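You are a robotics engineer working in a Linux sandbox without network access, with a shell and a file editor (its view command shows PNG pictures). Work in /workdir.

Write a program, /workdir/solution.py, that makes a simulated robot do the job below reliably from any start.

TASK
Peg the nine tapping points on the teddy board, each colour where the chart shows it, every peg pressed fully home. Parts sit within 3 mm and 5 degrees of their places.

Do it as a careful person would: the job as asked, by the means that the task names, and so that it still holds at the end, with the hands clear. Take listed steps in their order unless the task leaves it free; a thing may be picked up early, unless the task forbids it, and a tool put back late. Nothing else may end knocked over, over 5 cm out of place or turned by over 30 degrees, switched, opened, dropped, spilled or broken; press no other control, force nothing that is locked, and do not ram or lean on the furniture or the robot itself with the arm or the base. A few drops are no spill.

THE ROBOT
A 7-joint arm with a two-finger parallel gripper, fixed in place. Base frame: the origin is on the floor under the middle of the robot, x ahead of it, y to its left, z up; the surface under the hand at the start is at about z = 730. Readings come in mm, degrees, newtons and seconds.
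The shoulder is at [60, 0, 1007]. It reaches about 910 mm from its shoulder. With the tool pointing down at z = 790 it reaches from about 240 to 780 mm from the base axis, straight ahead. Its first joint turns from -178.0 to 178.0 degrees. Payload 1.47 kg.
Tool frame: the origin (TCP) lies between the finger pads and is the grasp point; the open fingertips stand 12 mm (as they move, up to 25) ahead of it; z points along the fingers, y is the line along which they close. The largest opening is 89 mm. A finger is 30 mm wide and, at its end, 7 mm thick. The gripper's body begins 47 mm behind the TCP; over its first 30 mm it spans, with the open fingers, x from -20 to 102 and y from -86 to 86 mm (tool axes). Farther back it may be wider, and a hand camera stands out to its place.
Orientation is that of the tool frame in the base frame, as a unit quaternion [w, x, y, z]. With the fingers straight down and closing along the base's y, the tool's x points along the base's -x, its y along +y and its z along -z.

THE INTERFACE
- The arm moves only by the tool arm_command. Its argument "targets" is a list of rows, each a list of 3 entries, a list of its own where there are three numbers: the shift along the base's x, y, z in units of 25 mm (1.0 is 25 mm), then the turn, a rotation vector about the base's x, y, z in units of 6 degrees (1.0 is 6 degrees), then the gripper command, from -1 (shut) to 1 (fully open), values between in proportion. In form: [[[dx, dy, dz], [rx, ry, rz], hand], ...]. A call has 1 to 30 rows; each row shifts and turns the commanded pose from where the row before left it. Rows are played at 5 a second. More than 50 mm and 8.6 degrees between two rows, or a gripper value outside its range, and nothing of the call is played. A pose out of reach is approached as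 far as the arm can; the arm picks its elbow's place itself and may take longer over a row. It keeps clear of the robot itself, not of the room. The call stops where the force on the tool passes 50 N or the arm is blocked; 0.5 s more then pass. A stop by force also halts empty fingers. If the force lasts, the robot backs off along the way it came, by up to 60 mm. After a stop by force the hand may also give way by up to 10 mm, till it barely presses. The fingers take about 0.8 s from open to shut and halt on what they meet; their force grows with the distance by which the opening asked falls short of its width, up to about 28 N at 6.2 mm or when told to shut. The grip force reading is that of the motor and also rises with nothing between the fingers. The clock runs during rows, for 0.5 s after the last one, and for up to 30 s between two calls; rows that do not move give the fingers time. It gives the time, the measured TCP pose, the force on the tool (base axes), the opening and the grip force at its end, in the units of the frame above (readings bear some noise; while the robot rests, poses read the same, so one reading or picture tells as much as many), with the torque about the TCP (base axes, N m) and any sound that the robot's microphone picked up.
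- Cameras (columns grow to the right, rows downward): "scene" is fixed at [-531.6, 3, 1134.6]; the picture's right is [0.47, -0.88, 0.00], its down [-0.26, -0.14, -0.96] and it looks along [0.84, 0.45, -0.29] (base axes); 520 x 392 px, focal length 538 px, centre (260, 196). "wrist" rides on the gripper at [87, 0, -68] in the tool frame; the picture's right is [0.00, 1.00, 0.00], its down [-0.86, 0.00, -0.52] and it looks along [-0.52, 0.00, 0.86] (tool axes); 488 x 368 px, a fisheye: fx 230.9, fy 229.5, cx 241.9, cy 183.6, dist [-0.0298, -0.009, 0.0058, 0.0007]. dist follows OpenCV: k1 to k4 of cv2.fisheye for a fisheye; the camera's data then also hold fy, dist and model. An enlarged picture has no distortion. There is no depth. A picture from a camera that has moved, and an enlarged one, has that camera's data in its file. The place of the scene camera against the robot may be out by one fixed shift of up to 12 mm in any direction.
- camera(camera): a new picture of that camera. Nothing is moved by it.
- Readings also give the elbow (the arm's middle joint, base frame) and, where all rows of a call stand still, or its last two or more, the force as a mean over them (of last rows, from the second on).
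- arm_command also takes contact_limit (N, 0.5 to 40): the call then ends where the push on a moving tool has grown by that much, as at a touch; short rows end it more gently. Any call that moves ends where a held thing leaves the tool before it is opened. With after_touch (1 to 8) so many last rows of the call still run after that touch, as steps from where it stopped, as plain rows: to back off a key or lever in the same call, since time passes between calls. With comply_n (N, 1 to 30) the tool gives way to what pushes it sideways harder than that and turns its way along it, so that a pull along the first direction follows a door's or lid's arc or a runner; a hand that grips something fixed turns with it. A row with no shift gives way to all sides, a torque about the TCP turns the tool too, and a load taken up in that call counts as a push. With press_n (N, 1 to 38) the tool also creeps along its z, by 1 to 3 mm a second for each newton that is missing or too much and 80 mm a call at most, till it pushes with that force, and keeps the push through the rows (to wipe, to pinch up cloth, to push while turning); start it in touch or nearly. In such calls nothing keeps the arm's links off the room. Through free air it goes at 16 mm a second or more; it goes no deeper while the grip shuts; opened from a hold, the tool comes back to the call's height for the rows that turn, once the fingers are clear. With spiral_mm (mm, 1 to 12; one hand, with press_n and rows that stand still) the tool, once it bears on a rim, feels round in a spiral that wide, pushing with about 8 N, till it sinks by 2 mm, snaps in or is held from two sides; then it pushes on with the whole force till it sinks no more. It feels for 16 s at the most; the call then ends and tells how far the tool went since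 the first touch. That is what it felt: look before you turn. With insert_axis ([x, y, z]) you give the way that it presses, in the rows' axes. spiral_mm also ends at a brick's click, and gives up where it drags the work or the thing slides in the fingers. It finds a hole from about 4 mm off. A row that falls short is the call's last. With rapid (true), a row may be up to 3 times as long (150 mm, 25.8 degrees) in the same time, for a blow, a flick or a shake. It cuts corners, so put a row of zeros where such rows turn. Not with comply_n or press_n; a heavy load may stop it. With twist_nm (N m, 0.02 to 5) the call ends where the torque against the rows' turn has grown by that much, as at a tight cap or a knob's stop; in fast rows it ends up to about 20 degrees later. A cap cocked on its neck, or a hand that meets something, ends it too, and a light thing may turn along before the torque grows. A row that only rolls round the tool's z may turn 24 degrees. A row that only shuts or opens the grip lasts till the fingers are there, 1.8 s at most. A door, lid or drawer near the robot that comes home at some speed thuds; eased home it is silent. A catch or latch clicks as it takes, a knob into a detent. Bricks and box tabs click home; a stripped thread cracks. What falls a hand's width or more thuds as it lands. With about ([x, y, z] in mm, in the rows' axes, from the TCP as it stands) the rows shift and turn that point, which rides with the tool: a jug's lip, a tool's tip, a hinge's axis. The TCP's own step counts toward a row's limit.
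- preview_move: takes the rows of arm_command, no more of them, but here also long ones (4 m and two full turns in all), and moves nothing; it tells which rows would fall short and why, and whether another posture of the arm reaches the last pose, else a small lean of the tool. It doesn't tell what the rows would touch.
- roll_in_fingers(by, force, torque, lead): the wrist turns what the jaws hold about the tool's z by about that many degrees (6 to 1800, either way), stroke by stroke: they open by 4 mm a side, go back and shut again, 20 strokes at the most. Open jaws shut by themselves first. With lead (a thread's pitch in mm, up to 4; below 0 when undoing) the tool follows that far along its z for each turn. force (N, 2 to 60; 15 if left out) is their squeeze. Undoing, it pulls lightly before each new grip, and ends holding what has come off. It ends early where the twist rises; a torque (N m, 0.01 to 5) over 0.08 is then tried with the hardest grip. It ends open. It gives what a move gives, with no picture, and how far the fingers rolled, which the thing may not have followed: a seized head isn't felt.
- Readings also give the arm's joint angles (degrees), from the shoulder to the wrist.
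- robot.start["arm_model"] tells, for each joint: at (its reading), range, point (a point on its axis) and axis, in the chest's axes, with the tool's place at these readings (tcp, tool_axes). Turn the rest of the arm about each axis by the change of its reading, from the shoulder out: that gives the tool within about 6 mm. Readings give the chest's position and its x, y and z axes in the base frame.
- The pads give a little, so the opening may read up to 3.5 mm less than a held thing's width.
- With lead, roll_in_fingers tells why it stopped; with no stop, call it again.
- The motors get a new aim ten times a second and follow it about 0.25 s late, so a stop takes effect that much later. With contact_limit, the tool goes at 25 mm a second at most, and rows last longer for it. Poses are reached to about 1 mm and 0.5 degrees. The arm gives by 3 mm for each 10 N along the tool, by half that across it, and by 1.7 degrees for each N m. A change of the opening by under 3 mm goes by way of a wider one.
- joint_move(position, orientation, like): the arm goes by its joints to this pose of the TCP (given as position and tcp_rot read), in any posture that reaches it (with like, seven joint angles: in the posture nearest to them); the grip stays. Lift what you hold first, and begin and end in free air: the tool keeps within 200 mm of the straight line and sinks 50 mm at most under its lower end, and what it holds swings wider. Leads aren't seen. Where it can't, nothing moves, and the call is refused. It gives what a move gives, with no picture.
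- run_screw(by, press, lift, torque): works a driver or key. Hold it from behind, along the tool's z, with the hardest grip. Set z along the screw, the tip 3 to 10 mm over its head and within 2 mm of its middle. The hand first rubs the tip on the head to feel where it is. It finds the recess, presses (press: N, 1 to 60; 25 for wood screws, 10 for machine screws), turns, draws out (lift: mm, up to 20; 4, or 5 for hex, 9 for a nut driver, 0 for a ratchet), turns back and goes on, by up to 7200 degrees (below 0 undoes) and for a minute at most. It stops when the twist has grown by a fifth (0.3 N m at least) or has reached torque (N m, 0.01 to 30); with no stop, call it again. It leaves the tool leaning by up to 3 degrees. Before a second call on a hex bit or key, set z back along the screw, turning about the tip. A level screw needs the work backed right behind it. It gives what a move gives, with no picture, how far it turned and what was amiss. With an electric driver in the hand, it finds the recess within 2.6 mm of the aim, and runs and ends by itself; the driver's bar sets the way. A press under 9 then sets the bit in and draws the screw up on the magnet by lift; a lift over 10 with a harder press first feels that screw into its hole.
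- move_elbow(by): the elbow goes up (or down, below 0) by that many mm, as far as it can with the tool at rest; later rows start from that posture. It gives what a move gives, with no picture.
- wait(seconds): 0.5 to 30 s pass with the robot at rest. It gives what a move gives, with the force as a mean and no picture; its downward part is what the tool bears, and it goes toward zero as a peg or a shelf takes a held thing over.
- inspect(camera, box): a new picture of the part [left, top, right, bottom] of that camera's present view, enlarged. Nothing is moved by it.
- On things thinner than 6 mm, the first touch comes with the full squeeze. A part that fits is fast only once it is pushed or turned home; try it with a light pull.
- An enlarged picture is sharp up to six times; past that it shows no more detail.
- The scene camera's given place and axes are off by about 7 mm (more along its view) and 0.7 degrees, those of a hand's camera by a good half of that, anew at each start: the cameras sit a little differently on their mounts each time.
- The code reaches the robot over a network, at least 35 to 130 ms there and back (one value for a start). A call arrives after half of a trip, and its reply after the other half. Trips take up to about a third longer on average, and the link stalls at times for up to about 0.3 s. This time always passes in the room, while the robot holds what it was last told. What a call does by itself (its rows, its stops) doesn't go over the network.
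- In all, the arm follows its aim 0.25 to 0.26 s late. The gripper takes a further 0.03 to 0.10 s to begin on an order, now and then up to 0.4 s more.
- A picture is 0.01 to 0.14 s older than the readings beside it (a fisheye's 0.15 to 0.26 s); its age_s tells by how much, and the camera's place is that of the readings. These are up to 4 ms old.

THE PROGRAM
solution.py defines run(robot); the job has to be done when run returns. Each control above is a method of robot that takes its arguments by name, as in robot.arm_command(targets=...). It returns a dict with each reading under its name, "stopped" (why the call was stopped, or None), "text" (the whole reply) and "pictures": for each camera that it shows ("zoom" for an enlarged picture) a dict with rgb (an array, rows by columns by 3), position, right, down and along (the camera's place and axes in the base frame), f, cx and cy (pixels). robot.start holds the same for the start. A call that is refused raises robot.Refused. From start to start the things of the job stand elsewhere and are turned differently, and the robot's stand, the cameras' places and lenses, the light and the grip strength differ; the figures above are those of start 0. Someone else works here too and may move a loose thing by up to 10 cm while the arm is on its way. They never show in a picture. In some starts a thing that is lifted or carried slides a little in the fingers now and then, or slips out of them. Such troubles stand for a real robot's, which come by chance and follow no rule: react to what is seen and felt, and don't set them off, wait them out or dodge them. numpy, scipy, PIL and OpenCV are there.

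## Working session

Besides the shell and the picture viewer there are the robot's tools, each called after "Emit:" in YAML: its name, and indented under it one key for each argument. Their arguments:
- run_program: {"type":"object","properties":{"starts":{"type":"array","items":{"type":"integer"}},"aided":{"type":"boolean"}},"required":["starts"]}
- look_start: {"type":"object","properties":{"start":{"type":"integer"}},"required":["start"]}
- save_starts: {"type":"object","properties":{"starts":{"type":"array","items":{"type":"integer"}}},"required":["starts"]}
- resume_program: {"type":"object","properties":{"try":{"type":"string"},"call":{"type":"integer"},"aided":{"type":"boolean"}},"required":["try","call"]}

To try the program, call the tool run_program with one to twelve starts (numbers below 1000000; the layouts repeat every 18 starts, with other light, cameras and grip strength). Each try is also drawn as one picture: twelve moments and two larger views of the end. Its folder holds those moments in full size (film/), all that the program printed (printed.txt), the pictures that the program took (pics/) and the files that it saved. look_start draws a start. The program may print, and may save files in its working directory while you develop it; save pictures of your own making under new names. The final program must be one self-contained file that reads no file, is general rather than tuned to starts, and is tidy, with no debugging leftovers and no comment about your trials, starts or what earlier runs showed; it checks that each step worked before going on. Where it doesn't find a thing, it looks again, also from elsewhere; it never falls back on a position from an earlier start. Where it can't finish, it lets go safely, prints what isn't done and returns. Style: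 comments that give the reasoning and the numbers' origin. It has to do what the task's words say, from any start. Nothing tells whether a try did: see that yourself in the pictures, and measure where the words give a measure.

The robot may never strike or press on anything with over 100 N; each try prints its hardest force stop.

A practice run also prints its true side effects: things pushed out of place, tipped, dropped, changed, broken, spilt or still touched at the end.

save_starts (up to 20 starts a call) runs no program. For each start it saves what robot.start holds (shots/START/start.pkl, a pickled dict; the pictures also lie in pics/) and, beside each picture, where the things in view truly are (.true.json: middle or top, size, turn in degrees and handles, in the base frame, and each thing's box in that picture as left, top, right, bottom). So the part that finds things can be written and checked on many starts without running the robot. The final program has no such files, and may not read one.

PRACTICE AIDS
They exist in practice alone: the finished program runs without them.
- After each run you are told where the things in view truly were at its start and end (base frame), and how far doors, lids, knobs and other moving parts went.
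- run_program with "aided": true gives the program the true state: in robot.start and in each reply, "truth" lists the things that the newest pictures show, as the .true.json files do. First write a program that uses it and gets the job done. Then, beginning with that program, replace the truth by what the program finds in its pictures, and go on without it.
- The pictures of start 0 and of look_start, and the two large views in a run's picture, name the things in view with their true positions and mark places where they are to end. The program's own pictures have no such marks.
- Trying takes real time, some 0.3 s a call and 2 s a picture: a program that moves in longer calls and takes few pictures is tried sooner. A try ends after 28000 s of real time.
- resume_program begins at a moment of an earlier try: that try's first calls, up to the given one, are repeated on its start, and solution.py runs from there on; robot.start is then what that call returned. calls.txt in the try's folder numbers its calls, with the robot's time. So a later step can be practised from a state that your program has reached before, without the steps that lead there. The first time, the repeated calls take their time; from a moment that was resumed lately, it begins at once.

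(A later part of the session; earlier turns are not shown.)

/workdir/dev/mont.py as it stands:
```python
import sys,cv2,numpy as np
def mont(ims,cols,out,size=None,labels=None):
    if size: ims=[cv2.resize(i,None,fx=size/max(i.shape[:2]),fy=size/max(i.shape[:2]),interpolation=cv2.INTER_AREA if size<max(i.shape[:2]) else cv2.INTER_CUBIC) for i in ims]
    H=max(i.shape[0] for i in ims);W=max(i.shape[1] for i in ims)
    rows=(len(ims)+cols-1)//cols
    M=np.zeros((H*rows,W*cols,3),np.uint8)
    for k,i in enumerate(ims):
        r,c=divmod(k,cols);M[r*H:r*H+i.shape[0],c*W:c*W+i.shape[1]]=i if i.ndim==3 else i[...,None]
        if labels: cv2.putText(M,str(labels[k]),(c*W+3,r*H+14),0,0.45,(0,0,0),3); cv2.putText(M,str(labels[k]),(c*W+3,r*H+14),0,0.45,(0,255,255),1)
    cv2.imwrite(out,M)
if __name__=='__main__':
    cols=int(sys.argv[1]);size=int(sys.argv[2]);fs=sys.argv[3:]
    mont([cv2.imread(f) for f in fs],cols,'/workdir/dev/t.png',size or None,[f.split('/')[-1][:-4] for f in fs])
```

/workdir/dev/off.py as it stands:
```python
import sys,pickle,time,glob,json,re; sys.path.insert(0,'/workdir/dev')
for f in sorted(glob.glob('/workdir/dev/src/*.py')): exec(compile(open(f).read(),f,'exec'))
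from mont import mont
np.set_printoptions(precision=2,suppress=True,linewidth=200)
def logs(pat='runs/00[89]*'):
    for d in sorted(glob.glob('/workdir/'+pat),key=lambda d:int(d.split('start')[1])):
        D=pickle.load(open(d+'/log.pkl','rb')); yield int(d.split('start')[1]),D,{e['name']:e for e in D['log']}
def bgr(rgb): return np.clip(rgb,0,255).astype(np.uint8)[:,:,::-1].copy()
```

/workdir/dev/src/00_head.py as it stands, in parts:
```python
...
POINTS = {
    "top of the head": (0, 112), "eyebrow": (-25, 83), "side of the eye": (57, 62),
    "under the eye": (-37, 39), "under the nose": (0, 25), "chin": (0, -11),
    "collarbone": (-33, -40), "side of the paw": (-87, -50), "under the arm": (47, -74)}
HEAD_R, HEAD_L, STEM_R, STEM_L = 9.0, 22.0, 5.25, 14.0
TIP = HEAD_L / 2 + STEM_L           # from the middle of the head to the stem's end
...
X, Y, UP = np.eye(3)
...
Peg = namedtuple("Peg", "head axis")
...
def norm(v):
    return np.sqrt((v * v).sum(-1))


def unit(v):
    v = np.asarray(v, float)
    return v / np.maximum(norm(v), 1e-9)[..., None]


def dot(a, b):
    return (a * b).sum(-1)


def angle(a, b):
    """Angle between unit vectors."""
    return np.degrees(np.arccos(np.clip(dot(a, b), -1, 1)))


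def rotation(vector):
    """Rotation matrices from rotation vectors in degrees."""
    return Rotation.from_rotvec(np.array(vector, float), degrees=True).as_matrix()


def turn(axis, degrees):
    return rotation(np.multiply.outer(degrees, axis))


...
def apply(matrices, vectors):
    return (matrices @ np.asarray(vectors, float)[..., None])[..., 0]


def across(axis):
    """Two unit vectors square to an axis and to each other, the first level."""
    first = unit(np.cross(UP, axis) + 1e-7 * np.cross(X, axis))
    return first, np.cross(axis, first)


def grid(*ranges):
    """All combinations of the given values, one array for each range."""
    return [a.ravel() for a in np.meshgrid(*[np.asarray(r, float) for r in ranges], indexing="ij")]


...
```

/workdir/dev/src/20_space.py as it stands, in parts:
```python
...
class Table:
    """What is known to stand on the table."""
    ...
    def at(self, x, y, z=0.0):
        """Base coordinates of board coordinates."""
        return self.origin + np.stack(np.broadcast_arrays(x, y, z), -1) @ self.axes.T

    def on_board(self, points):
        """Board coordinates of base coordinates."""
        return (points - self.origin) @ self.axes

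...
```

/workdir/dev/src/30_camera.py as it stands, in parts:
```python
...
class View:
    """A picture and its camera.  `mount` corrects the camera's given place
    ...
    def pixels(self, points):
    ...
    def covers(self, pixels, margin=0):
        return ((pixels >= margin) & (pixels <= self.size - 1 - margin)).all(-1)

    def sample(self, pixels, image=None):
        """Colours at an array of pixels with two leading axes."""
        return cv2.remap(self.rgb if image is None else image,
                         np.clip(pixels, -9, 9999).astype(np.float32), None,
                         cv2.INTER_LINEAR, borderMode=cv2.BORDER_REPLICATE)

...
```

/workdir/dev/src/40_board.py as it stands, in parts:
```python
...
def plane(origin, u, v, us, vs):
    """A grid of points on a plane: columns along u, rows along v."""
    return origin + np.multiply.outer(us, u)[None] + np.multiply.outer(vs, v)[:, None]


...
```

```bash
cd /workdir; cat > dev/src/50_pegs.py <<'E'
# ------------------------------------------------------------------- the pegs
# Colours against the white of the board's rings, scaled to their largest part.
HUES = {"red": (1, .32, .31), "orange": (1, .53, .23), "yellow": (1, .88, .21),
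        "green": (.44, 1, .53), "blue": (.27, .43, 1), "purple": (.65, .39, 1),
        "pink": (1, .60, .84), "white": (.93, .95, 1), "black": (.89, .92, 1)}
WOOD = (1, .70, .45)
DARK = 0.36                         # black is darker than this part of white


def likeness(rgb, colour):
    """From 0 to 1, how well white-balanced pixels suit a peg's colour or its wood."""
    value = np.maximum(np.maximum(rgb[..., 0], rgb[..., 1]), rgb[..., 2])
    off = rgb - value[..., None] * np.float32(HUES.get(colour, WOOD))
    # Grain weighs more in the dark, so the tolerance has a fixed part.
    like = 1 / (1 + (dot(off, off) / (0.17 * value + 0.015) ** 2) ** 2)
    if colour == "black":
        return like / (1 + (value / DARK) ** 8)
    return like / (1 + ((0.27 if colour == "white" else 0.08) / (value + 1e-3)) ** 6)


def outline_pattern():
    """Where a peg's outline is tested: place along the axis, radius, radius
    of the edge's rounding, angle round the axis, and 1 for the stem."""
    rows = []
    for part, radius, sides, ends in (
            (0, HEAD_R, np.linspace(-7, 9.5, 7), ((-HEAD_L / 2, 3.0, -1, 11), (HEAD_L / 2, 0.0, 1, 9))),
            (1, STEM_R, np.linspace(13, 22.5, 5), ((TIP, 1.5, 1, 7),))):
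        rows += [(s, radius, 0, a, part) for s in sides for a in (0, np.pi)]
        for s, rounding, way, count in ends:
            rows += [(s - way * rounding, radius - rounding, rounding, way * a, part)
                     for a in (np.arange(count) + 0.5) * np.pi / count]
    return np.array(rows).T


OUTLINE = outline_pattern()
ON_STEM = OUTLINE[4] > 0


def outline(heads, axes, eye):
    """For pegs in many poses: points of the outline seen from an eye, their
    outward directions, and which of them the head doesn't hide."""
    s, radius, rounding, around = (row[:, None] for row in OUTLINE[:4])
    heads, axes = heads[:, None], axes[:, None]
    ray = unit(heads + np.where(ON_STEM, TIP, 0)[:, None] * axes - eye)
    facing = dot(ray, axes)[..., None]
    side = unit(np.cross(axes, ray) + 1e-9)
    front = np.sign(facing) * np.cross(axes, side)
    outward = unit(np.cos(around) * side * (np.abs(facing) + 1e-3) + np.sin(around) * np.cross(ray, side))
    offset = s * axes + radius * (np.cos(around) * side + np.sin(around) * front) + rounding * outward
    through = offset - HEAD_L / 2 * axes - (s - HEAD_L / 2) / np.maximum(facing, 1e-3) * ray
    return heads + offset, outward, ~ON_STEM | (norm(through) > HEAD_R + 0.5)


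class Evidence:
    """Tells how well pegs of one colour, in many poses, suit a view."""

    def __init__(self, view, colour, white):
        self.view, self.colour = view, colour
        rgb = cv2.GaussianBlur(view.rgb, (0, 0), 0.8) / np.float32(white)
        self.roots = np.sqrt(rgb)
        self.like = np.dstack([likeness(rgb, colour), likeness(rgb, "wood")]).astype(np.float32)

    def __call__(self, heads, axes, width):
        """Mean over the outline of: an edge lies within `width`, with the right
        colour inside.  Where it lacks, the outline counts against the pose."""
        view = self.view
        points, outward, shown = outline(heads, axes, view.eye)
        middle = view.pixels(points)
        step = view.pixels(points + outward) - middle
        width = max(width, 0.8 / np.median(norm(step)))
        edge = norm(view.sample(middle - width * step, self.roots) - view.sample(middle + width * step, self.roots))
        inner, outer = (view.sample(middle + way * (width + 0.6) * step, self.like) for way in (-1, 1))
        good = edge / (edge + 0.06) * np.where(ON_STEM, inner[..., 1], inner[..., 0])
        if self.colour != "white":      # the grey table looks like white in shade
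            good *= np.where(ON_STEM, 1, 1 - 0.6 * outer[..., 0])
        return ((good - 0.25) * (shown & view.covers(middle))).mean(1)


def climb(score, start, spread, rounds=9, count=160):
    """Random search that narrows down on the best of its tries.  score(x, part)
    rates rows of parameters; `part` falls from 1 to 0 as the search narrows."""
    random = np.random.default_rng(0)
    best = np.array(start, float)
    for part in np.linspace(1, 0, rounds):
        tries = best + random.normal(size=(count, len(best))) * spread * 0.07 ** (1 - part)
        tries[0] = best
        best = tries[np.argsort(-score(tries, part))[:6]].mean(0)
    return score(best[None], 0)[0], best


def fit_peg(evidence, guess, spread):
    """(score, Peg) for the best pose within some mm of a guess."""
    ways = np.array(across(guess.axis))

    def score(x, part):
        axes = unit(guess.axis + x[:, 3:] @ ways)
        return np.mean([e(x[:, :3], axes, 0.3 + 1.2 * part ** 2) for e in evidence], 0)

    best, x = climb(score, [*guess.head, 0, 0], np.array([spread] * 3 + [0.15] * 2))
    return best, Peg(x[:3], unit(guess.axis + x[3:] @ ways))


def search_peg(evidence, near, reach):
    """(score, Peg) for a peg whose head is near a point, whichever way it lies."""
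    tilt, heading = grid((35, 65, 90, 120), range(0, 360, 24))
    axes = np.vstack([np.tile(-UP, (8, 1)), apply(rotation(tilt[:, None] * turn(UP, heading)[:, :, 0]), -UP)])
    axes = np.repeat(axes, 40, 0)
    heads = near + np.random.default_rng(0).normal(size=axes.shape) * reach / 2
    scores = np.mean([e(heads, axes, 2.2) for e in evidence], 0)
    # Most pegs stand, so the best standing pose always gets its turn.
    starts = [np.argmax(scores[:8 * 40])]
    for i in np.argsort(-scores)[:60]:
        if len(starts) < 3 and angle(axes[starts], axes[i]).min() > 40:
            starts.append(i)
    return max((fit_peg(evidence, Peg(heads[i], axes[i]), 2.0) for i in starts), key=lambda f: f[0])
E
cat >> dev/off.py <<'E'
import os
cal=pickle.load(open('/workdir/dev/cal.pkl','rb'))
def white_of(L,m,tb):
    w=[]
    for i in range(3):
        v=View(L['board%d'%i]['pic'],m)
        ring=np.array([tb.at(*p)+7.6*turn(UP,np.arange(0,360,30))[:,:,0] for p in POINTS.values()])
        w.append(np.median(v.sample(v.pixels(ring)).reshape(-1,3),0))
    return np.mean(w,0)
def draw(v,peg,im=None,col=(0,255,255)):
    im=bgr(v.rgb) if im is None else im
    P,n,sh=outline(peg.head[None],peg.axis[None],v.eye)
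    for p in v.pixels(P[0][sh[0]]): cv2.circle(im,(int(p[0]*16),int(p[1]*16)),24,col,-1,cv2.LINE_AA,4)
    return im
E
cat > dev/t5.py <<'E'
exec(open('/workdir/dev/off.py').read())
rng=np.random.default_rng(1); res=[]; bad=[]; t0=time.time()
for s,D,L in logs():
    m,o,y=cal[s]; tb=Table(o,y); W=white_of(L,m,tb)
    for c in HUES:
        if c+' peg1' not in L or c+' peg0' not in L: continue
        es=[L[c+' peg%d'%j] for j in (0,1)]; t=es[1]['truth'][c+' peg']
        if es[0]['truth'][c+' peg']['centre']!=t['centre']: continue
        ev=[Evidence(View(e['pic'],m),c,W) for e in es]
        g=np.array(t['centre'])+[0,0,7 if t['tilt']<60 else 0]+rng.normal(size=3)*1.5
        sc,peg=search_peg(ev,g,4 if t['tilt']<10 else 9)
        err=peg.head+7*peg.axis-t['centre']; ta=angle(peg.axis,-UP)-t['tilt']
        res.append((c,sc,*err,ta))
        if norm(err)>1.8 or abs(ta)>3.5 or t['tilt']>10:
            print(s,c,round(sc,2),err,round(ta,1),t['tilt']); bad+=[draw(e.view,peg) for e in ev]
print(time.time()-t0,len(res))
for c in HUES:
    a=np.array([r[1:] for r in res if r[0]==c]); print(c,'score',np.percentile(a[:,0],[0,50]),'rms',np.sqrt((a[:,1:]**2).mean(0)),'mean',a[:,1:].mean(0))
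mont(bad[:24],6,'dev/t.png',300)
E
python3 dev/t5.py | cut -c1-250
```

```text
0 orange 0.18 [-0.02 -1.61 -1.11] 2.8 0
0 yellow 0.21 [ 0.42 -1.66 -0.85] 3.2 0
0 blue 0.17 [ 0.02 -1.13 -0.86] 4.4 0
0 purple 0.13 [ 2.16 -3.35 -1.07] 11.7 0
0 black 0.22 [-0.04 -1.27 -1.29] 1.6 0
1 orange 0.18 [-0.42  0.41 -0.94] 4.8 0
1 green 0.14 [-0.38  1.33 -1.31] 4.3 0
1 blue 0.13 [-2.03  2.14 -1.71] 12.7 0
1 purple 0.13 [-2.46 -1.84 -1.35] 18.4 0
1 white 0.24 [ 0.35  1.19 -2.28] 1.7 0
3 red 0.09 [-1.67 -1.63  0.16] 13.0 0
3 orange 0.22 [-0.11  0.17 -1.38] 4.5 0
3 yellow 0.24 [-0.87  1.28 -1.15] -0.3 90
3 purple 0.17 [-1.21  1.8  -2.5 ] 2.1 0
5 orange 0.15 [-0.54  0.49 -1.16] 5.0 0
5 purple 0.16 [-1.6   0.14 -1.58] 8.8 0
5 black 0.26 [ 1.    0.71 -1.44] 2.2 0
7 orange 0.17 [-0.79 -1.14 -1.36] 2.5 0
7 green 0.16 [-1.21 -1.54 -1.28] 3.8 0
7 purple 0.11 [-1.68  1.69 -1.15] 7.7 0
7 pink 0.27 [-0.8  -0.08 -1.76] 0.4 0
7 white 0.21 [-0.79 -0.32 -1.64] 0.4 0
8 red 0.15 [-0.49  0.34 -1.05] 4.1 0
8 orange 0.21 [-0.37 -0.48 -1.37] 3.7 0
8 yellow 0.19 [-1.08  0.77 -1.67] 2.3 0
8 green 0.15 [-0.66 -0.34 -2.24] 2.2 0
8 blue 0.18 [-1.26 -0.45 -1.56] 3.0 0
10 yellow 0.25 [-1.38 -0.37 -1.45] 4.8 0
10 green 0.16 [-1.72 -0.8  -1.23] 3.8 0
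10 blue 0.19 [-1.72 -0.53 -1.21] 5.3 0
10 purple 0.11 [-1.57 -0.07 -2.13] 5.8 0
11 red 0.14 [ 0.43 -2.03 -1.08] 4.2 0
11 orange 0.23 [-0.48 -1.65 -0.47] 4.3 0
11 yellow 0.25 [-0.64 -1.41  0.68] -0.7 90
11 blue 0.2 [-0.03 -1.71 -0.67] 2.8 0
11 purple 0.17 [-0.66 -1.4  -0.2 ] 2.5 90
11 white 0.19 [ 0.42 -2.06 -0.26] 2.7 0
11 black 0.14 [-0.73 -1.15 -0.99] -0.1 90
13 red 0.19 [-0.64 -1.55 -1.28] 4.8 0
13 orange 0.24 [-1.13 -0.1  -1.3 ] -2.8 37
13 green 0.21 [-1.16 -1.67 -1.3 ] 5.7 0
14 red 0.11 [ 0.64 -0.59 -0.75] 4.8 0
14 orange 0.19 [-0.29 -0.99 -1.56] 0.9 0
14 yellow 0.23 [ 0.66 -1.53 -0.68] 3.5 0
14 green 0.23 [-0.04 -1.45 -1.13] -0.7 90
14 blue 0.16 [ 0.91 -1.72 -1.13] 2.7 0
14 purple 0.15 [ 0.09  1.07 -0.93] 6.1 0
14 pink 0.26 [-0.22 -1.65 -1.07] 1.5 0
15 red 0.08 [ 0.19 -1.18 -1.87] 6.0 0
15 yellow 0.11 [ 0.19 -0.18  0.04] 4.2 0
15 green 0.13 [-0.32 -1.17 -0.97] 6.4 0
15 purple 0.16 [ 0.85 -1.88  0.27] 6.8 0
15 pink 0.19 [ 0.56 -0.92 -2.64] 1.1 0
15 white 0.15 [ 0.31  0.64 -1.67] 2.5 0
16 orange 0.18 [ 0.45 -0.67 -0.41] 4.2 0
16 white 0.4 [ 1.07 -0.67 -0.31] 1.9 121
17 green 0.17 [-0.35 -1.5  -1.33] 5.8 0
17 blue 0.2 [-0.94 -1.18 -1.15] 3.9 0
17 purple 0.1 [-1.89  0.52 -1.3 ] 6.9 0
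17 pink 0.26 [-0.82  0.56 -0.51] -0.8 90
29 red 0.08 [-0.42  1.3  -2.19] 1.5 0
29 orange 0.23 [-0.27 -0.3  -1.85] 4.9 0
29 yellow 0.18 [-0.02  1.11  0.85] 4.9 0
29 purple 0.2 [-0.81  1.1   0.24] -1.5 90
29 white 0.24 [ 0.21 -0.28 -2.04] 3.7 0
29 black 0.06 [-0.37  1.34 -3.2 ] -18.7 90
29.65818166732788 135
red score [0.08 0.16] rms [0.71 1.03 1.16 4.75] mean [-0.17 -0.33 -1.03  3.88]
orange score [0.15 0.21] rms [0.5  0.83 1.18 3.58] mean [-0.37 -0.43 -1.12  2.99]
yellow score [0.11 0.23] rms [0.79 0.94 0.89 2.82] mean [-0.3   0.06 -0.51  2.32]
green score [0.13 0.16] rms [0.76 1.14 1.16 3.64] mean [-0.35 -0.32 -1.04  3.13]
blue score [0.13 0.17] rms [0.93 1.03 1.05 4.4 ] mean [-0.55 -0.19 -0.99  3.52]
purple score [0.1  0.16] rms [1.33 1.41 1.29 7.31] mean [-0.67 -0.23 -1.01  5.36]
pink score [0.16 0.23] rms [0.68 0.88 1.25 1.07] mean [-0.26 -0.1  -1.1   0.85]
white score [0.15 0.22] rms [0.63 0.8  1.31 1.98] mean [-0.19 -0.16 -1.16  1.76]
black score [0.06 0.22] rms [0.76 0.86 1.28 5.16] mean [-0.32 -0.14 -1.05  0.33]
```

View /workdir/dev/t.png

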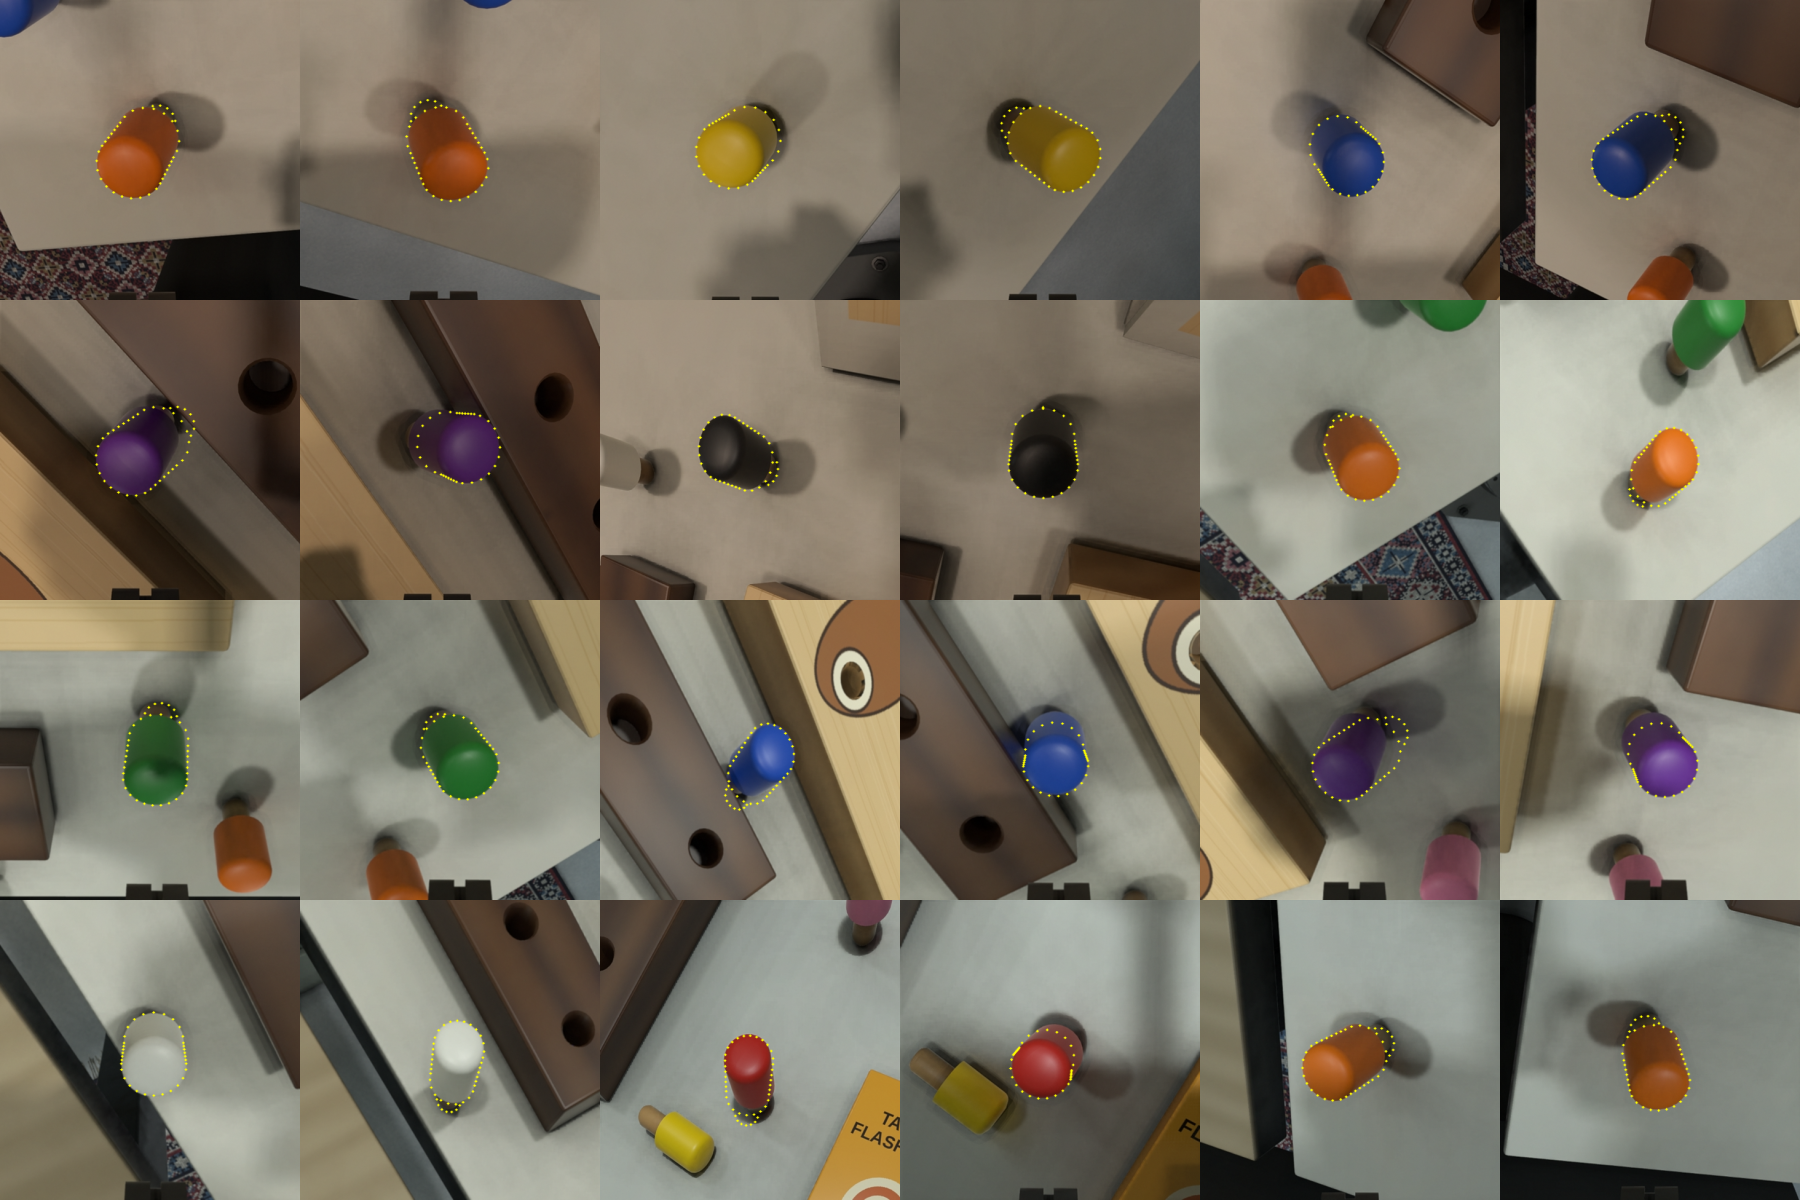

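```bash
cd /workdir; python3 - <<'E'
p='dev/src/50_pegs.py'; s=open(p).read()
old=s[s.index('def likeness('):s.index('def outline_pattern')]
new='''def likeness(rgb, colour, pale):
    """From 0 to 1, how well white-balanced pixels suit a peg's colour or its
    wood.  Gloss pales a colour; `pale` is the part of it that has to be left."""
    value = np.maximum(np.maximum(rgb[..., 0], rgb[..., 1]), rgb[..., 2]) + 1e-3
    tint, pure = rgb / value[..., None] - 1, np.float32(HUES.get(colour, WOOD)) - 1
    off = tint - np.clip(tint @ pure / (pure @ pure), pale, 1.3)[..., None] * pure
    # Grain weighs more in the dark, so the tolerance grows there.
    like = 1 / (1 + (dot(off, off) / (0.11 + 0.015 / value) ** 2) ** 2)
    if colour == "black":
        return like / (1 + (value * pale ** 0.3 / DARK) ** 8)
    return like / (1 + ((0.27 if colour == "white" else 0.06) / value) ** 6)


'''
s=s.replace(old,new).replace('likeness(rgb, colour), likeness(rgb, "wood")','likeness(rgb, colour, 0.4), likeness(rgb, "wood", 0.5)')
s=s.replace('''        if self.colour != "white":      # the grey table looks like white in shade
            good *= np.where(ON_STEM, 1, 1 - 0.6 * outer[..., 0])
''','''        if self.colour != "white":      # the grey table looks like white in shade
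            good *= np.where(ON_STEM, 1, 1 - KOUT * outer[..., 0])
''').replace('DARK = 0.36 ','KOUT=0.3\nDARK = 0.36 ')
open(p,'w').write(s)
s=open('dev/t5.py').read().replace("norm(err)>1.8 or abs(ta)>3.5 or t['tilt']>10","norm(err)>2.6 or abs(ta)>5").replace("mont(bad[:24],6,'dev/t.png',300)","mont([b[94:394,94:394] for b in bad[:12]],4,'dev/t.png',450)")
open('dev/t5.py','w').write(s)
E
python3 dev/t5.py | cut -c1-250
```

```text
3 purple 0.29 [-1.22  1.54 -2.49] 1.0 0
13 orange 0.17 [ 2.91 -0.83 -3.58] -22.1 37
15 red 0.28 [-0.09 -0.43 -2.67] 0.9 0
15 pink 0.21 [ 0.55 -0.96 -2.71] 1.0 0
29 red 0.37 [ 0.09  1.52 -2.77] 1.8 0
29 black 0.1 [-9.19  1.13  0.62] 29.4 90
33.83936047554016 135
red score [0.28 0.36] rms [0.58 0.71 1.48 1.22] mean [-0.31 -0.02 -1.34  1.02]
orange score [0.17 0.36] rms [0.83 0.8  1.51 5.89] mean [ 0.04 -0.18 -1.31 -0.12]
yellow score [0.22 0.34] rms [0.77 0.85 0.96 1.24] mean [-0.39  0.17 -0.62  1.07]
green score [0.24 0.34] rms [0.65 0.9  1.15 1.73] mean [-0.24 -0.15 -1.06  1.17]
blue score [0.26 0.33] rms [0.61 0.77 1.1  1.42] mean [-0.3  -0.05 -1.01  1.35]
purple score [0.24 0.33] rms [0.68 0.82 1.39 1.61] mean [-0.34  0.04 -1.12  1.19]
pink score [0.18 0.22] rms [0.65 0.87 1.31 1.2 ] mean [-0.21 -0.13 -1.15  1.02]
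white score [0.18 0.24] rms [0.63 0.79 1.19 1.57] mean [-0.17 -0.11 -1.08  1.47]
black score [0.1  0.31] rms [2.49 0.82 0.99 7.75] mean [-0.92 -0.16 -0.79  3.32]
```

View /workdir/dev/t.png

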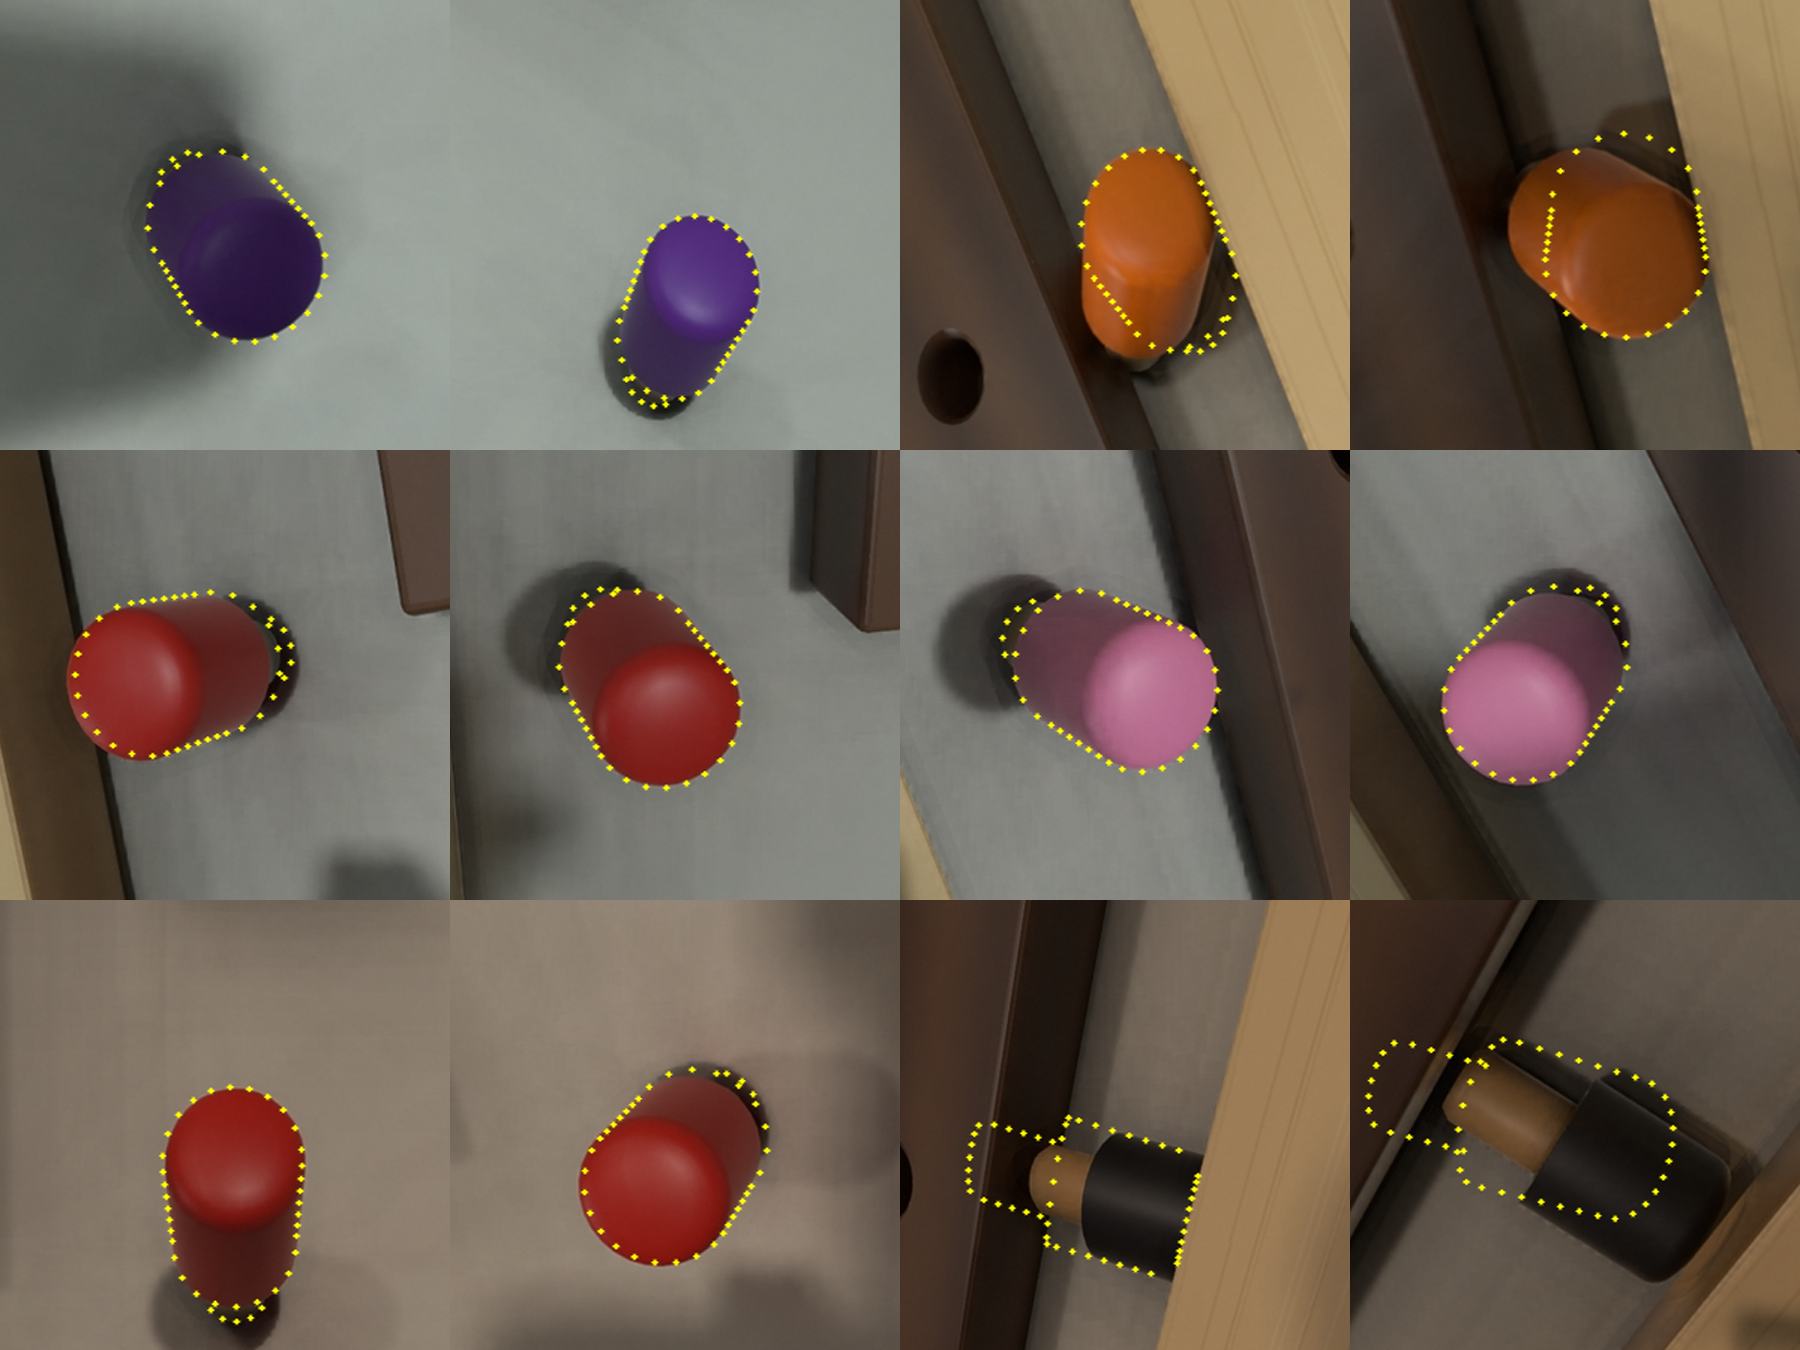

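```bash
cd /workdir; cat > dev/t6.py <<'E'
exec(open('/workdir/dev/off.py').read())
cases=[]
for s,D,L in logs():
    if s not in (1,4,7,11,14,17): continue
    m,o,y=cal[s]; tb=Table(o,y); W=white_of(L,m,tb)
    for c in ('red','yellow','green','blue','purple','pink'):
        es=[L[c+' peg%d'%j] for j in (0,1)]; t=es[1]['truth'][c+' peg']
        if es[0]['truth'][c+' peg']['centre']!=t['centre']: continue
        if t['tilt']<10 and len(cases)%3==2 and c!='red' : pass
        ev=[Evidence(View(e['pic'],m),c,W) for e in es]
        sc,peg=search_peg(ev,np.array(t['centre'])+[0,0,7 if t['tilt']<60 else 0],4 if t['tilt']<10 else 9)
        if t['tilt']>10 or c in('red','green','blue'): cases.append((ev,peg,t))
def pat(R,top,rt,bot,rb,SR,tip,rs):
    rows=[]
    for part,radius,sides,ends in ((0,R,np.linspace(-7,9.5,7),((top,rt,-1,11),(bot,rb,1,9))),(1,SR,np.linspace(13,22.5,5),((tip,rs,1,7),))):
        rows += [(s, radius, 0, a, part) for s in sides for a in (0, np.pi)]
        for s, rounding, way, count in ends:
            rows += [(s - way * rounding, radius - rounding, rounding, way * a, part) for a in (np.arange(count) + 0.5) * np.pi / count]
    return np.array(rows).T
P=dict(R=9,top=-11,rt=3,bot=11,rb=0,SR=5.25,tip=25,rs=1.5)
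def ev_(P):
    global OUTLINE; OUTLINE=pat(**P); r=[fit_peg(ev,peg,0.7) for ev,peg,t in cases]
    up=np.array([t['tilt']<10 for _,_,t in cases]); sc=np.array([a for a,b in r])
    return sc[up].mean(),sc[~up].mean(),np.mean([(b.head+7*b.axis-t['centre'])[2] for (a,b),(_,_,t) in zip(r,cases) if t['tilt']<10])
print(len(cases))
for k,vals in (('bot',(9.5,10,10.5,11)),('rb',(0,0.7,1.4)),('rt',(2.5,3,3.5,4,5)),('R',(8.7,8.85,9,9.15)),('SR',(5,5.25,5.5,5.75)),('tip',(24,24.5,25,25.5)),('rs',(1,2,3))):
    r=[ev_({**P,k:v}) for v in vals]; P[k]=vals[int(np.argmax([a[0]+a[1] for a in r]))]; print(k,[(v,np.round(a,3).tolist()) for v,a in zip(vals,r)])
print(P)
E
python3 dev/t6.py | cut -c1-250
```

```text
21
bot [(9.5, [0.345, 0.343, -1.377]), (10, [0.345, 0.355, -1.27]), (10.5, [0.341, 0.376, -1.18]), (11, [0.334, 0.38, -1.115])]
rb [(0, [0.341, 0.376, -1.18]), (0.7, [0.346, 0.367, -1.284]), (1.4, [0.344, 0.355, -1.415])]
rt [(2.5, [0.334, 0.368, -1.432]), (3, [0.341, 0.376, -1.18]), (3.5, [0.346, 0.389, -0.964]), (4, [0.349, 0.396, -0.748]), (5, [0.347, 0.413, -0.349])]
R [(8.7, [0.321, 0.38, -0.112]), (8.85, [0.343, 0.404, -0.244]), (9, [0.347, 0.413, -0.349]), (9.15, [0.334, 0.403, -0.442])]
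SR [(5, [0.35, 0.441, -0.37]), (5.25, [0.347, 0.413, -0.349]), (5.5, [0.343, 0.379, -0.373]), (5.75, [0.339, 0.351, -0.305])]
tip [(24, [0.347, 0.446, -0.396]), (24.5, [0.349, 0.455, -0.386]), (25, [0.35, 0.441, -0.37]), (25.5, [0.349, 0.397, -0.361])]
rs [(1, [0.349, 0.449, -0.382]), (2, [0.348, 0.455, -0.38]), (3, [0.345, 0.439, -0.388])]
{'R': 9, 'top': -11, 'rt': 5, 'bot': 10.5, 'rb': 0, 'SR': 5, 'tip': 24.5, 'rs': 2}
```

```bash
cd /workdir; python3 - <<'E'
p='dev/src/00_head.py'; s=open(p).read()
s=s.replace("HEAD_R, HEAD_L, STEM_R, STEM_L = 9.0, 22.0, 5.25, 14.0","HEAD_R, HEAD_L, STEM_R, STEM_L = 9.0, 22.0, 5.0, 14.0\nDOME = 5.0                          # radius of the rounded edge at the head's top")
open(p,'w').write(s)
p='dev/src/50_pegs.py'; s=open(p).read()
s=s.replace("np.linspace(-7, 9.5, 7), ((-HEAD_L / 2, 3.0, -1, 11), (HEAD_L / 2, 0.0, 1, 9))","np.linspace(-5.5, 9.5, 7), ((-HEAD_L / 2, DOME, -1, 11), (HEAD_L / 2, 0.5, 1, 9))").replace("((TIP, 1.5, 1, 7),)","((TIP, 2.0, 1, 7),)")
old=s[s.index('def search_peg('):]
new='''def search_peg(evidence, near, reach):
    """(score, Peg) for a peg whose head is near a point, whichever way it lies."""
    random = np.random.default_rng(0)
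    fits = []
    # Each range of tilts has a search of its own, lest a lucky try crowd it out.
    for tilts in ((0, 8), (15, 65), (80, 100), (100, 130)):
        lean = random.uniform(*tilts, (1200, 1)) * turn(UP, random.uniform(0, 360, 1200))[:, :, 0]
        heads, axes = near + random.normal(size=lean.shape) * reach / 2, -rotation(lean)[:, :, 2]
        for width in (3.5, 2.5, 1.7):
            best = np.argsort(-np.mean([e(heads, axes, width) for e in evidence], 0))[:20]
            guess = Peg(heads[best[0]], axes[best[0]])
            heads, axes = np.repeat(heads[best], 20, 0), np.repeat(axes[best], 20, 0)
            heads = heads + random.normal(size=heads.shape) * width / 2
            axes = unit(axes + random.normal(size=axes.shape) * width * tilts[1] ** 0.5 / 200)
        fits.append(fit_peg(evidence, guess, 1.5))
    return max(fits, key=lambda f: f[0])
'''
s=s.replace(old,new)
open(p,'w').write(s)
s=open('dev/t5.py').read().replace("norm(err)>2.6 or abs(ta)>5","norm(err)>2.2 or abs(ta)>4").replace("4 if t['tilt']<10 else 9","6 if t['tilt']<10 else 9")
open('dev/t5.py','w').write(s)
E
python3 dev/t5.py | cut -c1-250
```

```text
3 purple 0.3 [-1.19  1.31 -1.48] 0.7 0
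4 green 0.24 [-0.49  1.62  0.54] 4.8 0
15 red 0.27 [ 0.64 -0.77 -1.22] 4.2 0
29 yellow 0.37 [-1.04  1.22  2.  ] 0.4 0
76.70293688774109 135
red score [0.27 0.37] rms [0.64 0.71 0.62 1.24] mean [-0.25 -0.03 -0.25  0.8 ]
orange score [0.29 0.38] rms [0.4  0.74 0.55 1.55] mean [-0.07 -0.02 -0.25  1.07]
yellow score [0.24 0.37] rms [0.82 0.82 0.81 0.66] mean [-0.39  0.24  0.24  0.57]
green score [0.24 0.36] rms [0.53 0.89 0.53 1.39] mean [-0.28  0.01 -0.14  0.85]
blue score [0.26 0.36] rms [0.6  0.75 0.43 0.72] mean [-0.17  0.07 -0.13  0.55]
purple score [0.25 0.34] rms [0.63 0.78 0.82 0.79] mean [-0.21  0.05 -0.13  0.42]
pink score [0.18 0.23] rms [0.69 0.86 0.57 0.62] mean [-0.23 -0.12 -0.19  0.49]
white score [0.19 0.25] rms [0.51 0.76 0.63 1.15] mean [-0.12 -0.01 -0.31  1.02]
black score [0.27 0.34] rms [0.54 0.87 0.57 0.76] mean [-0.24 -0.09  0.06  0.59]
```

```bash
cd /workdir; cat >> dev/src/50_pegs.py <<'E'


def blobs(view, scale, colour, white):
    """How much each pixel looks like the middle of a head: of its colour, and
    ringed by something else.  `scale` is the view's pixels for each mm."""
    shrink = min(1.0, 0.7 / scale)
    rgb = cv2.resize(view.rgb, None, fx=shrink, fy=shrink, interpolation=cv2.INTER_AREA) / np.float32(white)
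    scale *= shrink
    like = likeness(rgb, colour, 0.7)
    # White differs from the grey table only in being about a fifth brighter.
    level = 5 * np.log(rgb.mean(-1) + 0.05) if colour == "white" else like
    level = cv2.GaussianBlur(level, (0, 0), 2.5 * scale)
    ring = np.sort([np.roll(level, np.round(19 * scale * way[:2]).astype(int), (0, 1))
                    for way in turn(UP, np.arange(0, 360, 30))[:, :, 0]], 0)[-3]
    found = np.clip(level - ring, 0, 1) * cv2.GaussianBlur(like, (0, 0), 2.5 * scale)
    return cv2.resize(found.astype(np.float32), tuple(view.size))


def find_peg(views, table, colour, white, around, reach):
    """(score, Peg) for the best peg of a colour within reach of a point.

    Blobs that line up in several views give places, from a lying head's height
    to that of one on the board; the outline decides between them."""
    ticks = np.arange(-reach, reach + 1, 3.0)
    points = np.concatenate([plane(np.append(around[:2], table.z + height), X, Y, ticks, ticks)
                             for height in range(9, 54, 8)])
    votes, seen = np.zeros((2, *points.shape[:2]))
    for view in views:
        pixels = view.pixels(points)
        covered = view.covers(pixels, 8)
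        if covered.any():
            scale = view.focal[0] / np.median(norm(points[covered][::20] - view.eye))
            votes += covered * view.sample(pixels, blobs(view, scale, colour, white))
            seen += covered
    points, votes = points.reshape(-1, 3), ((seen > 1) * votes / (seen + 2)).ravel()
    best, evidence = (0, None), {}
    for _ in range(6):
        if votes.max() < 0.03 or best[0] > SURE:
            break
        near = points[np.argmax(votes)]
        if DBG is not None: DBG.append([near,votes.max()])
        votes[norm((points - near) * [1, 1, 0.3]) < 16] = 0
        showing = sorted((v for v in views if v.covers(v.pixels(near), 8)),
                         key=lambda v: norm(near - v.eye) / v.focal[0])[:4]
        for view in showing:
            if view not in evidence:
                evidence[view] = Evidence(view, colour, white)
        fit = search_peg([evidence[v] for v in showing], near - (6 * UP if colour == "white" else 0), 9)
        if DBG is not None: DBG[-1].append(fit)
        best = max(best, fit, key=lambda f: f[0])
    return best
SURE=9
DBG=None
E
cat > dev/t7.py <<'E'
exec(open('/workdir/dev/off.py').read())
t0=time.time(); R={c:[] for c in HUES}
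for s,D,L in logs():
    if s%2!=int(sys.argv[1]): continue
    m,o,y=cal[s]; tb=Table(o,y); W=white_of(L,m,tb)
    views=[View(e['pic'],m) for n,e in L.items() if re.fullmatch(r'(board\d|survey\d\d)',n)]
    T=L['survey31']['truth']
    for c in HUES:
        DBG=[]; sc,peg=find_peg(views,tb,c,W,tb.at(20,0),380)
        t=T[c+' peg']; ok=[norm(f[1].head+7*f[1].axis-t['centre'])<8 for _,_,f in DBG]
        rank=ok.index(True) if any(ok) else -1
        good=max([d[2][0] for d,k in zip(DBG,ok) if k],default=0); badv=max([d[2][0] for d,k in zip(DBG,ok) if not k],default=-1)
        R[c].append((good,badv))
        err=None if peg is None else norm(peg.head+7*peg.axis-t['centre'])
        if rank!=0 or err>3 or good-badv<0.1: print(s,c,'rank',rank,'good %.2f bad %.2f'%(good,badv),'votes',[round(float(d[1]),2) for d in DBG],'err',err and round(err,1),tb.on_board(np.array(t['centre'])).round(),t['tilt'],flush=True)
print(time.time()-t0)
for c in HUES: a=np.array(R[c]); print(c,'good',np.sort(a[:,0])[:3],'bad',np.sort(a[:,1])[-3:])
E
export OMP_NUM_THREADS=1 OPENBLAS_NUM_THREADS=1; (python3 dev/t7.py 0 > /tmp/a0 2>&1 & python3 dev/t7.py 1 > /tmp/a1 2>&1; wait); cut -c1-200 /tmp/a0 /tmp/a1
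```

```text
Still running in the background as job /tmp/bash_jobs.1000/2bcbca464560 (pid 2246).
```

```bash
cut -c1-200 /tmp/a0 /tmp/a1
```

```text
0 orange rank 0 good 0.35 bad 0.35 votes [0.54, 0.41, 0.35, 0.23, 0.23, 0.21] err 2.4 [-170. -168.   -9.] 0
0 green rank 0 good 0.25 bad 0.19 votes [0.46, 0.17, 0.13, 0.09, 0.09, 0.03] err 1.5 [-223.  -60.   -9.] 0
0 white rank 0 good 0.28 bad 0.30 votes [0.46, 0.34, 0.34, 0.33, 0.32, 0.32] err 264.4 [-188.  174.   -9.] 0
0 black rank 3 good 0.35 bad 0.28 votes [0.44, 0.42, 0.38, 0.35, 0.27, 0.26] err 1.7 [-128.  189.   -9.] 0
4 white rank 0 good 0.20 bad 0.31 votes [0.65, 0.41, 0.36, 0.35, 0.34, 0.32] err 194.8 [-222.    3.   -9.] 0
4 black rank 1 good 0.35 bad 0.24 votes [0.38, 0.33, 0.29, 0.27, 0.27, 0.27] err 1.0 [-167.  193.   -9.] 0
8 pink rank 0 good 0.20 bad 0.11 votes [0.46, 0.15, 0.15, 0.14, 0.13, 0.12] err 1.7 [243.   3.  -9.] 0
8 white rank 0 good 0.28 bad 0.33 votes [0.54, 0.43, 0.33, 0.32, 0.31, 0.3] err 220.4 [-155.  159.   -9.] 0
8 black rank 1 good 0.37 bad 0.09 votes [0.43, 0.41, 0.41, 0.29, 0.27, 0.26] err 1.0 [-210.   36.   -9.] 0
10 orange rank -1 good 0.00 bad 0.20 votes [0.49, 0.3, 0.28, 0.27, 0.22, 0.21] err 9.8 [-193.    5.   -3.] 0
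10 pink rank 0 good 0.11 bad 0.10 votes [0.46, 0.24, 0.22, 0.22, 0.16, 0.12] err 1.7 [ 175. -130.   -9.] 0
10 white rank 0 good 0.21 bad 0.30 votes [0.49, 0.44, 0.43, 0.43, 0.42, 0.42] err 426.1 [-150.  -77.   -9.] 0
10 black rank 1 good 0.34 bad 0.26 votes [0.55, 0.49, 0.39, 0.38, 0.34, 0.31] err 1.9 [-219. -156.   -9.] 0
14 white rank 0 good 0.24 bad 0.25 votes [0.63, 0.45, 0.41, 0.38, 0.33, 0.33] err 185.9 [-212.   63.   -9.] 0
16 white rank 0 good 0.39 bad 0.34 votes [0.57, 0.37, 0.37, 0.35, 0.33, 0.31] err 2.1 [-256.  104.  -19.] 121
16 black rank 2 good 0.36 bad 0.22 votes [0.49, 0.44, 0.41, 0.3, 0.3, 0.29] err 0.8 [-193. -169.   -9.] 0
396.0961525440216
red good [0.35 0.36 0.37] bad [0.1  0.17 0.17]
orange good [0.   0.34 0.35] bad [0.12 0.2  0.35]
yellow good [0.22 0.3  0.31] bad [0.09 0.13 0.16]
green good [0.18 0.25 0.27] bad [0.09 0.11 0.19]
blue good [0.24 0.27 0.27] bad [0.13 0.2  0.23]
purple good [0.2  0.27 0.3 ] bad [0.05 0.06 0.17]
pink good [0.11 0.19 0.2 ] bad [0.06 0.1  0.11]
white good [0.2  0.21 0.24] bad [0.31 0.33 0.34]
black good [0.34 0.35 0.35] bad [0.24 0.26 0.28]
1 orange rank -1 good 0.00 bad 0.34 votes [0.49, 0.3, 0.29, 0.29, 0.25, 0.25] err 10.8 [-185. -162.   -8.] 0
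1 purple rank 0 good 0.25 bad 0.15 votes [0.49, 0.17, 0.12, 0.11, 0.09, 0.08] err 1.6 [ 148. -114.   -8.] 0
1 pink rank 0 good 0.15 bad 0.13 votes [0.47, 0.24, 0.22, 0.19, 0.18, 0.13] err 1.1 [ 156. -165.   -8.] 0
1 white rank 0 good 0.24 bad 0.25 votes [0.71, 0.42, 0.35, 0.34, 0.32, 0.32] err 246.3 [-224.  -61.   -8.] 0
1 black rank 1 good 0.35 bad 0.28 votes [0.62, 0.45, 0.37, 0.32, 0.3, 0.28] err 1.3 [-141.  150.   -8.] 0
3 white rank 0 good 0.29 bad 0.26 votes [0.71, 0.38, 0.37, 0.36, 0.36, 0.35] err 3.1 [-226.  -52.   -9.] 0
3 black rank 4 good 0.33 bad 0.22 votes [0.47, 0.39, 0.27, 0.26, 0.25, 0.23] err 0.9 [-225.   79.   -9.] 0
5 white rank 0 good 0.24 bad 0.31 votes [0.5, 0.35, 0.34, 0.32, 0.32, 0.31] err 176.8 [-155. -168.   -9.] 0
5 black rank 1 good 0.37 bad 0.24 votes [0.42, 0.41, 0.41, 0.38, 0.25, 0.24] err 1.1 [-201.  170.   -9.] 0
7 green rank 0 good 0.29 bad -1.00 votes [0.49, 0.25, 0.14] err 3.5 [-158. -181.   -9.] 0
7 white rank 0 good 0.24 bad 0.27 votes [0.65, 0.4, 0.36, 0.35, 0.33, 0.31] err 219.0 [-226.   63.   -9.] 0
7 black rank 3 good 0.26 bad 0.25 votes [0.48, 0.42, 0.37, 0.3, 0.3, 0.27] err 0.5 [ -78. -177.   -9.] 0
11 white rank 0 good 0.24 bad 0.26 votes [0.49, 0.42, 0.4, 0.34, 0.33, 0.33] err 280.5 [-224. -170.   -9.] 0
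11 black rank 4 good 0.25 bad 0.35 votes [0.45, 0.43, 0.41, 0.35, 0.29, 0.23] err 335.4 [-129.  -17.  -18.] 90
13 white rank 0 good 0.23 bad 0.31 votes [0.6, 0.39, 0.39, 0.38, 0.37, 0.36] err 212.5 [-209.  -24.   -9.] 0
15 white rank 0 good 0.21 bad 0.31 votes [0.57, 0.35, 0.35, 0.35, 0.34, 0.33] err 242.2 [-111.  189.   -9.] 0
15 black rank 2 good 0.37 bad 0.14 votes [0.48, 0.45, 0.44, 0.26, 0.25, 0.22] err 0.2 [105. 192.  -9.] 0
17 white rank 0 good 0.25 bad 0.25 votes [0.48, 0.37, 0.36, 0.33, 0.3, 0.3] err 1.0 [-157. -160.   -9.] 0
17 black rank -1 good 0.00 bad 0.23 votes [0.45, 0.44, 0.42, 0.28, 0.26, 0.25] err 317.6 [-227.  175.   -9.] 0
29 pink rank 0 good 0.21 bad 0.17 votes [0.4, 0.16, 0.15, 0.14, 0.14, 0.13] err 1.3 [246.  38.  -9.] 0
29 white rank 0 good 0.25 bad 0.37 votes [0.5, 0.39, 0.37, 0.35, 0.35, 0.3] err 282.2 [-224. -172.   -9.] 0
29 black rank 3 good 0.24 bad 0.35 votes [0.45, 0.42, 0.4, 0.33, 0.33, 0.22] err 336.6 [-129.  -19.  -18.] 90
579.7687523365021
red good [0.31 0.33 0.35] bad [0.17 0.17 0.19]
orange good [0.   0.24 0.26] bad [0.13 0.19 0.34]
yellow good [0.26 0.29 0.29] bad [0.15 0.15 0.21]
green good [0.28 0.29 0.35] bad [0.16 0.2  0.22]
blue good [0.24 0.26 0.28] bad [0.09 0.1  0.12]
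purple good [0.25 0.28 0.29] bad [0.15 0.15 0.15]
pink good [0.15 0.16 0.19] bad [0.13 0.14 0.17]
white good [0.21 0.23 0.24] bad [0.31 0.31 0.37]
black good [0.   0.24 0.25] bad [0.28 0.35 0.35]
```

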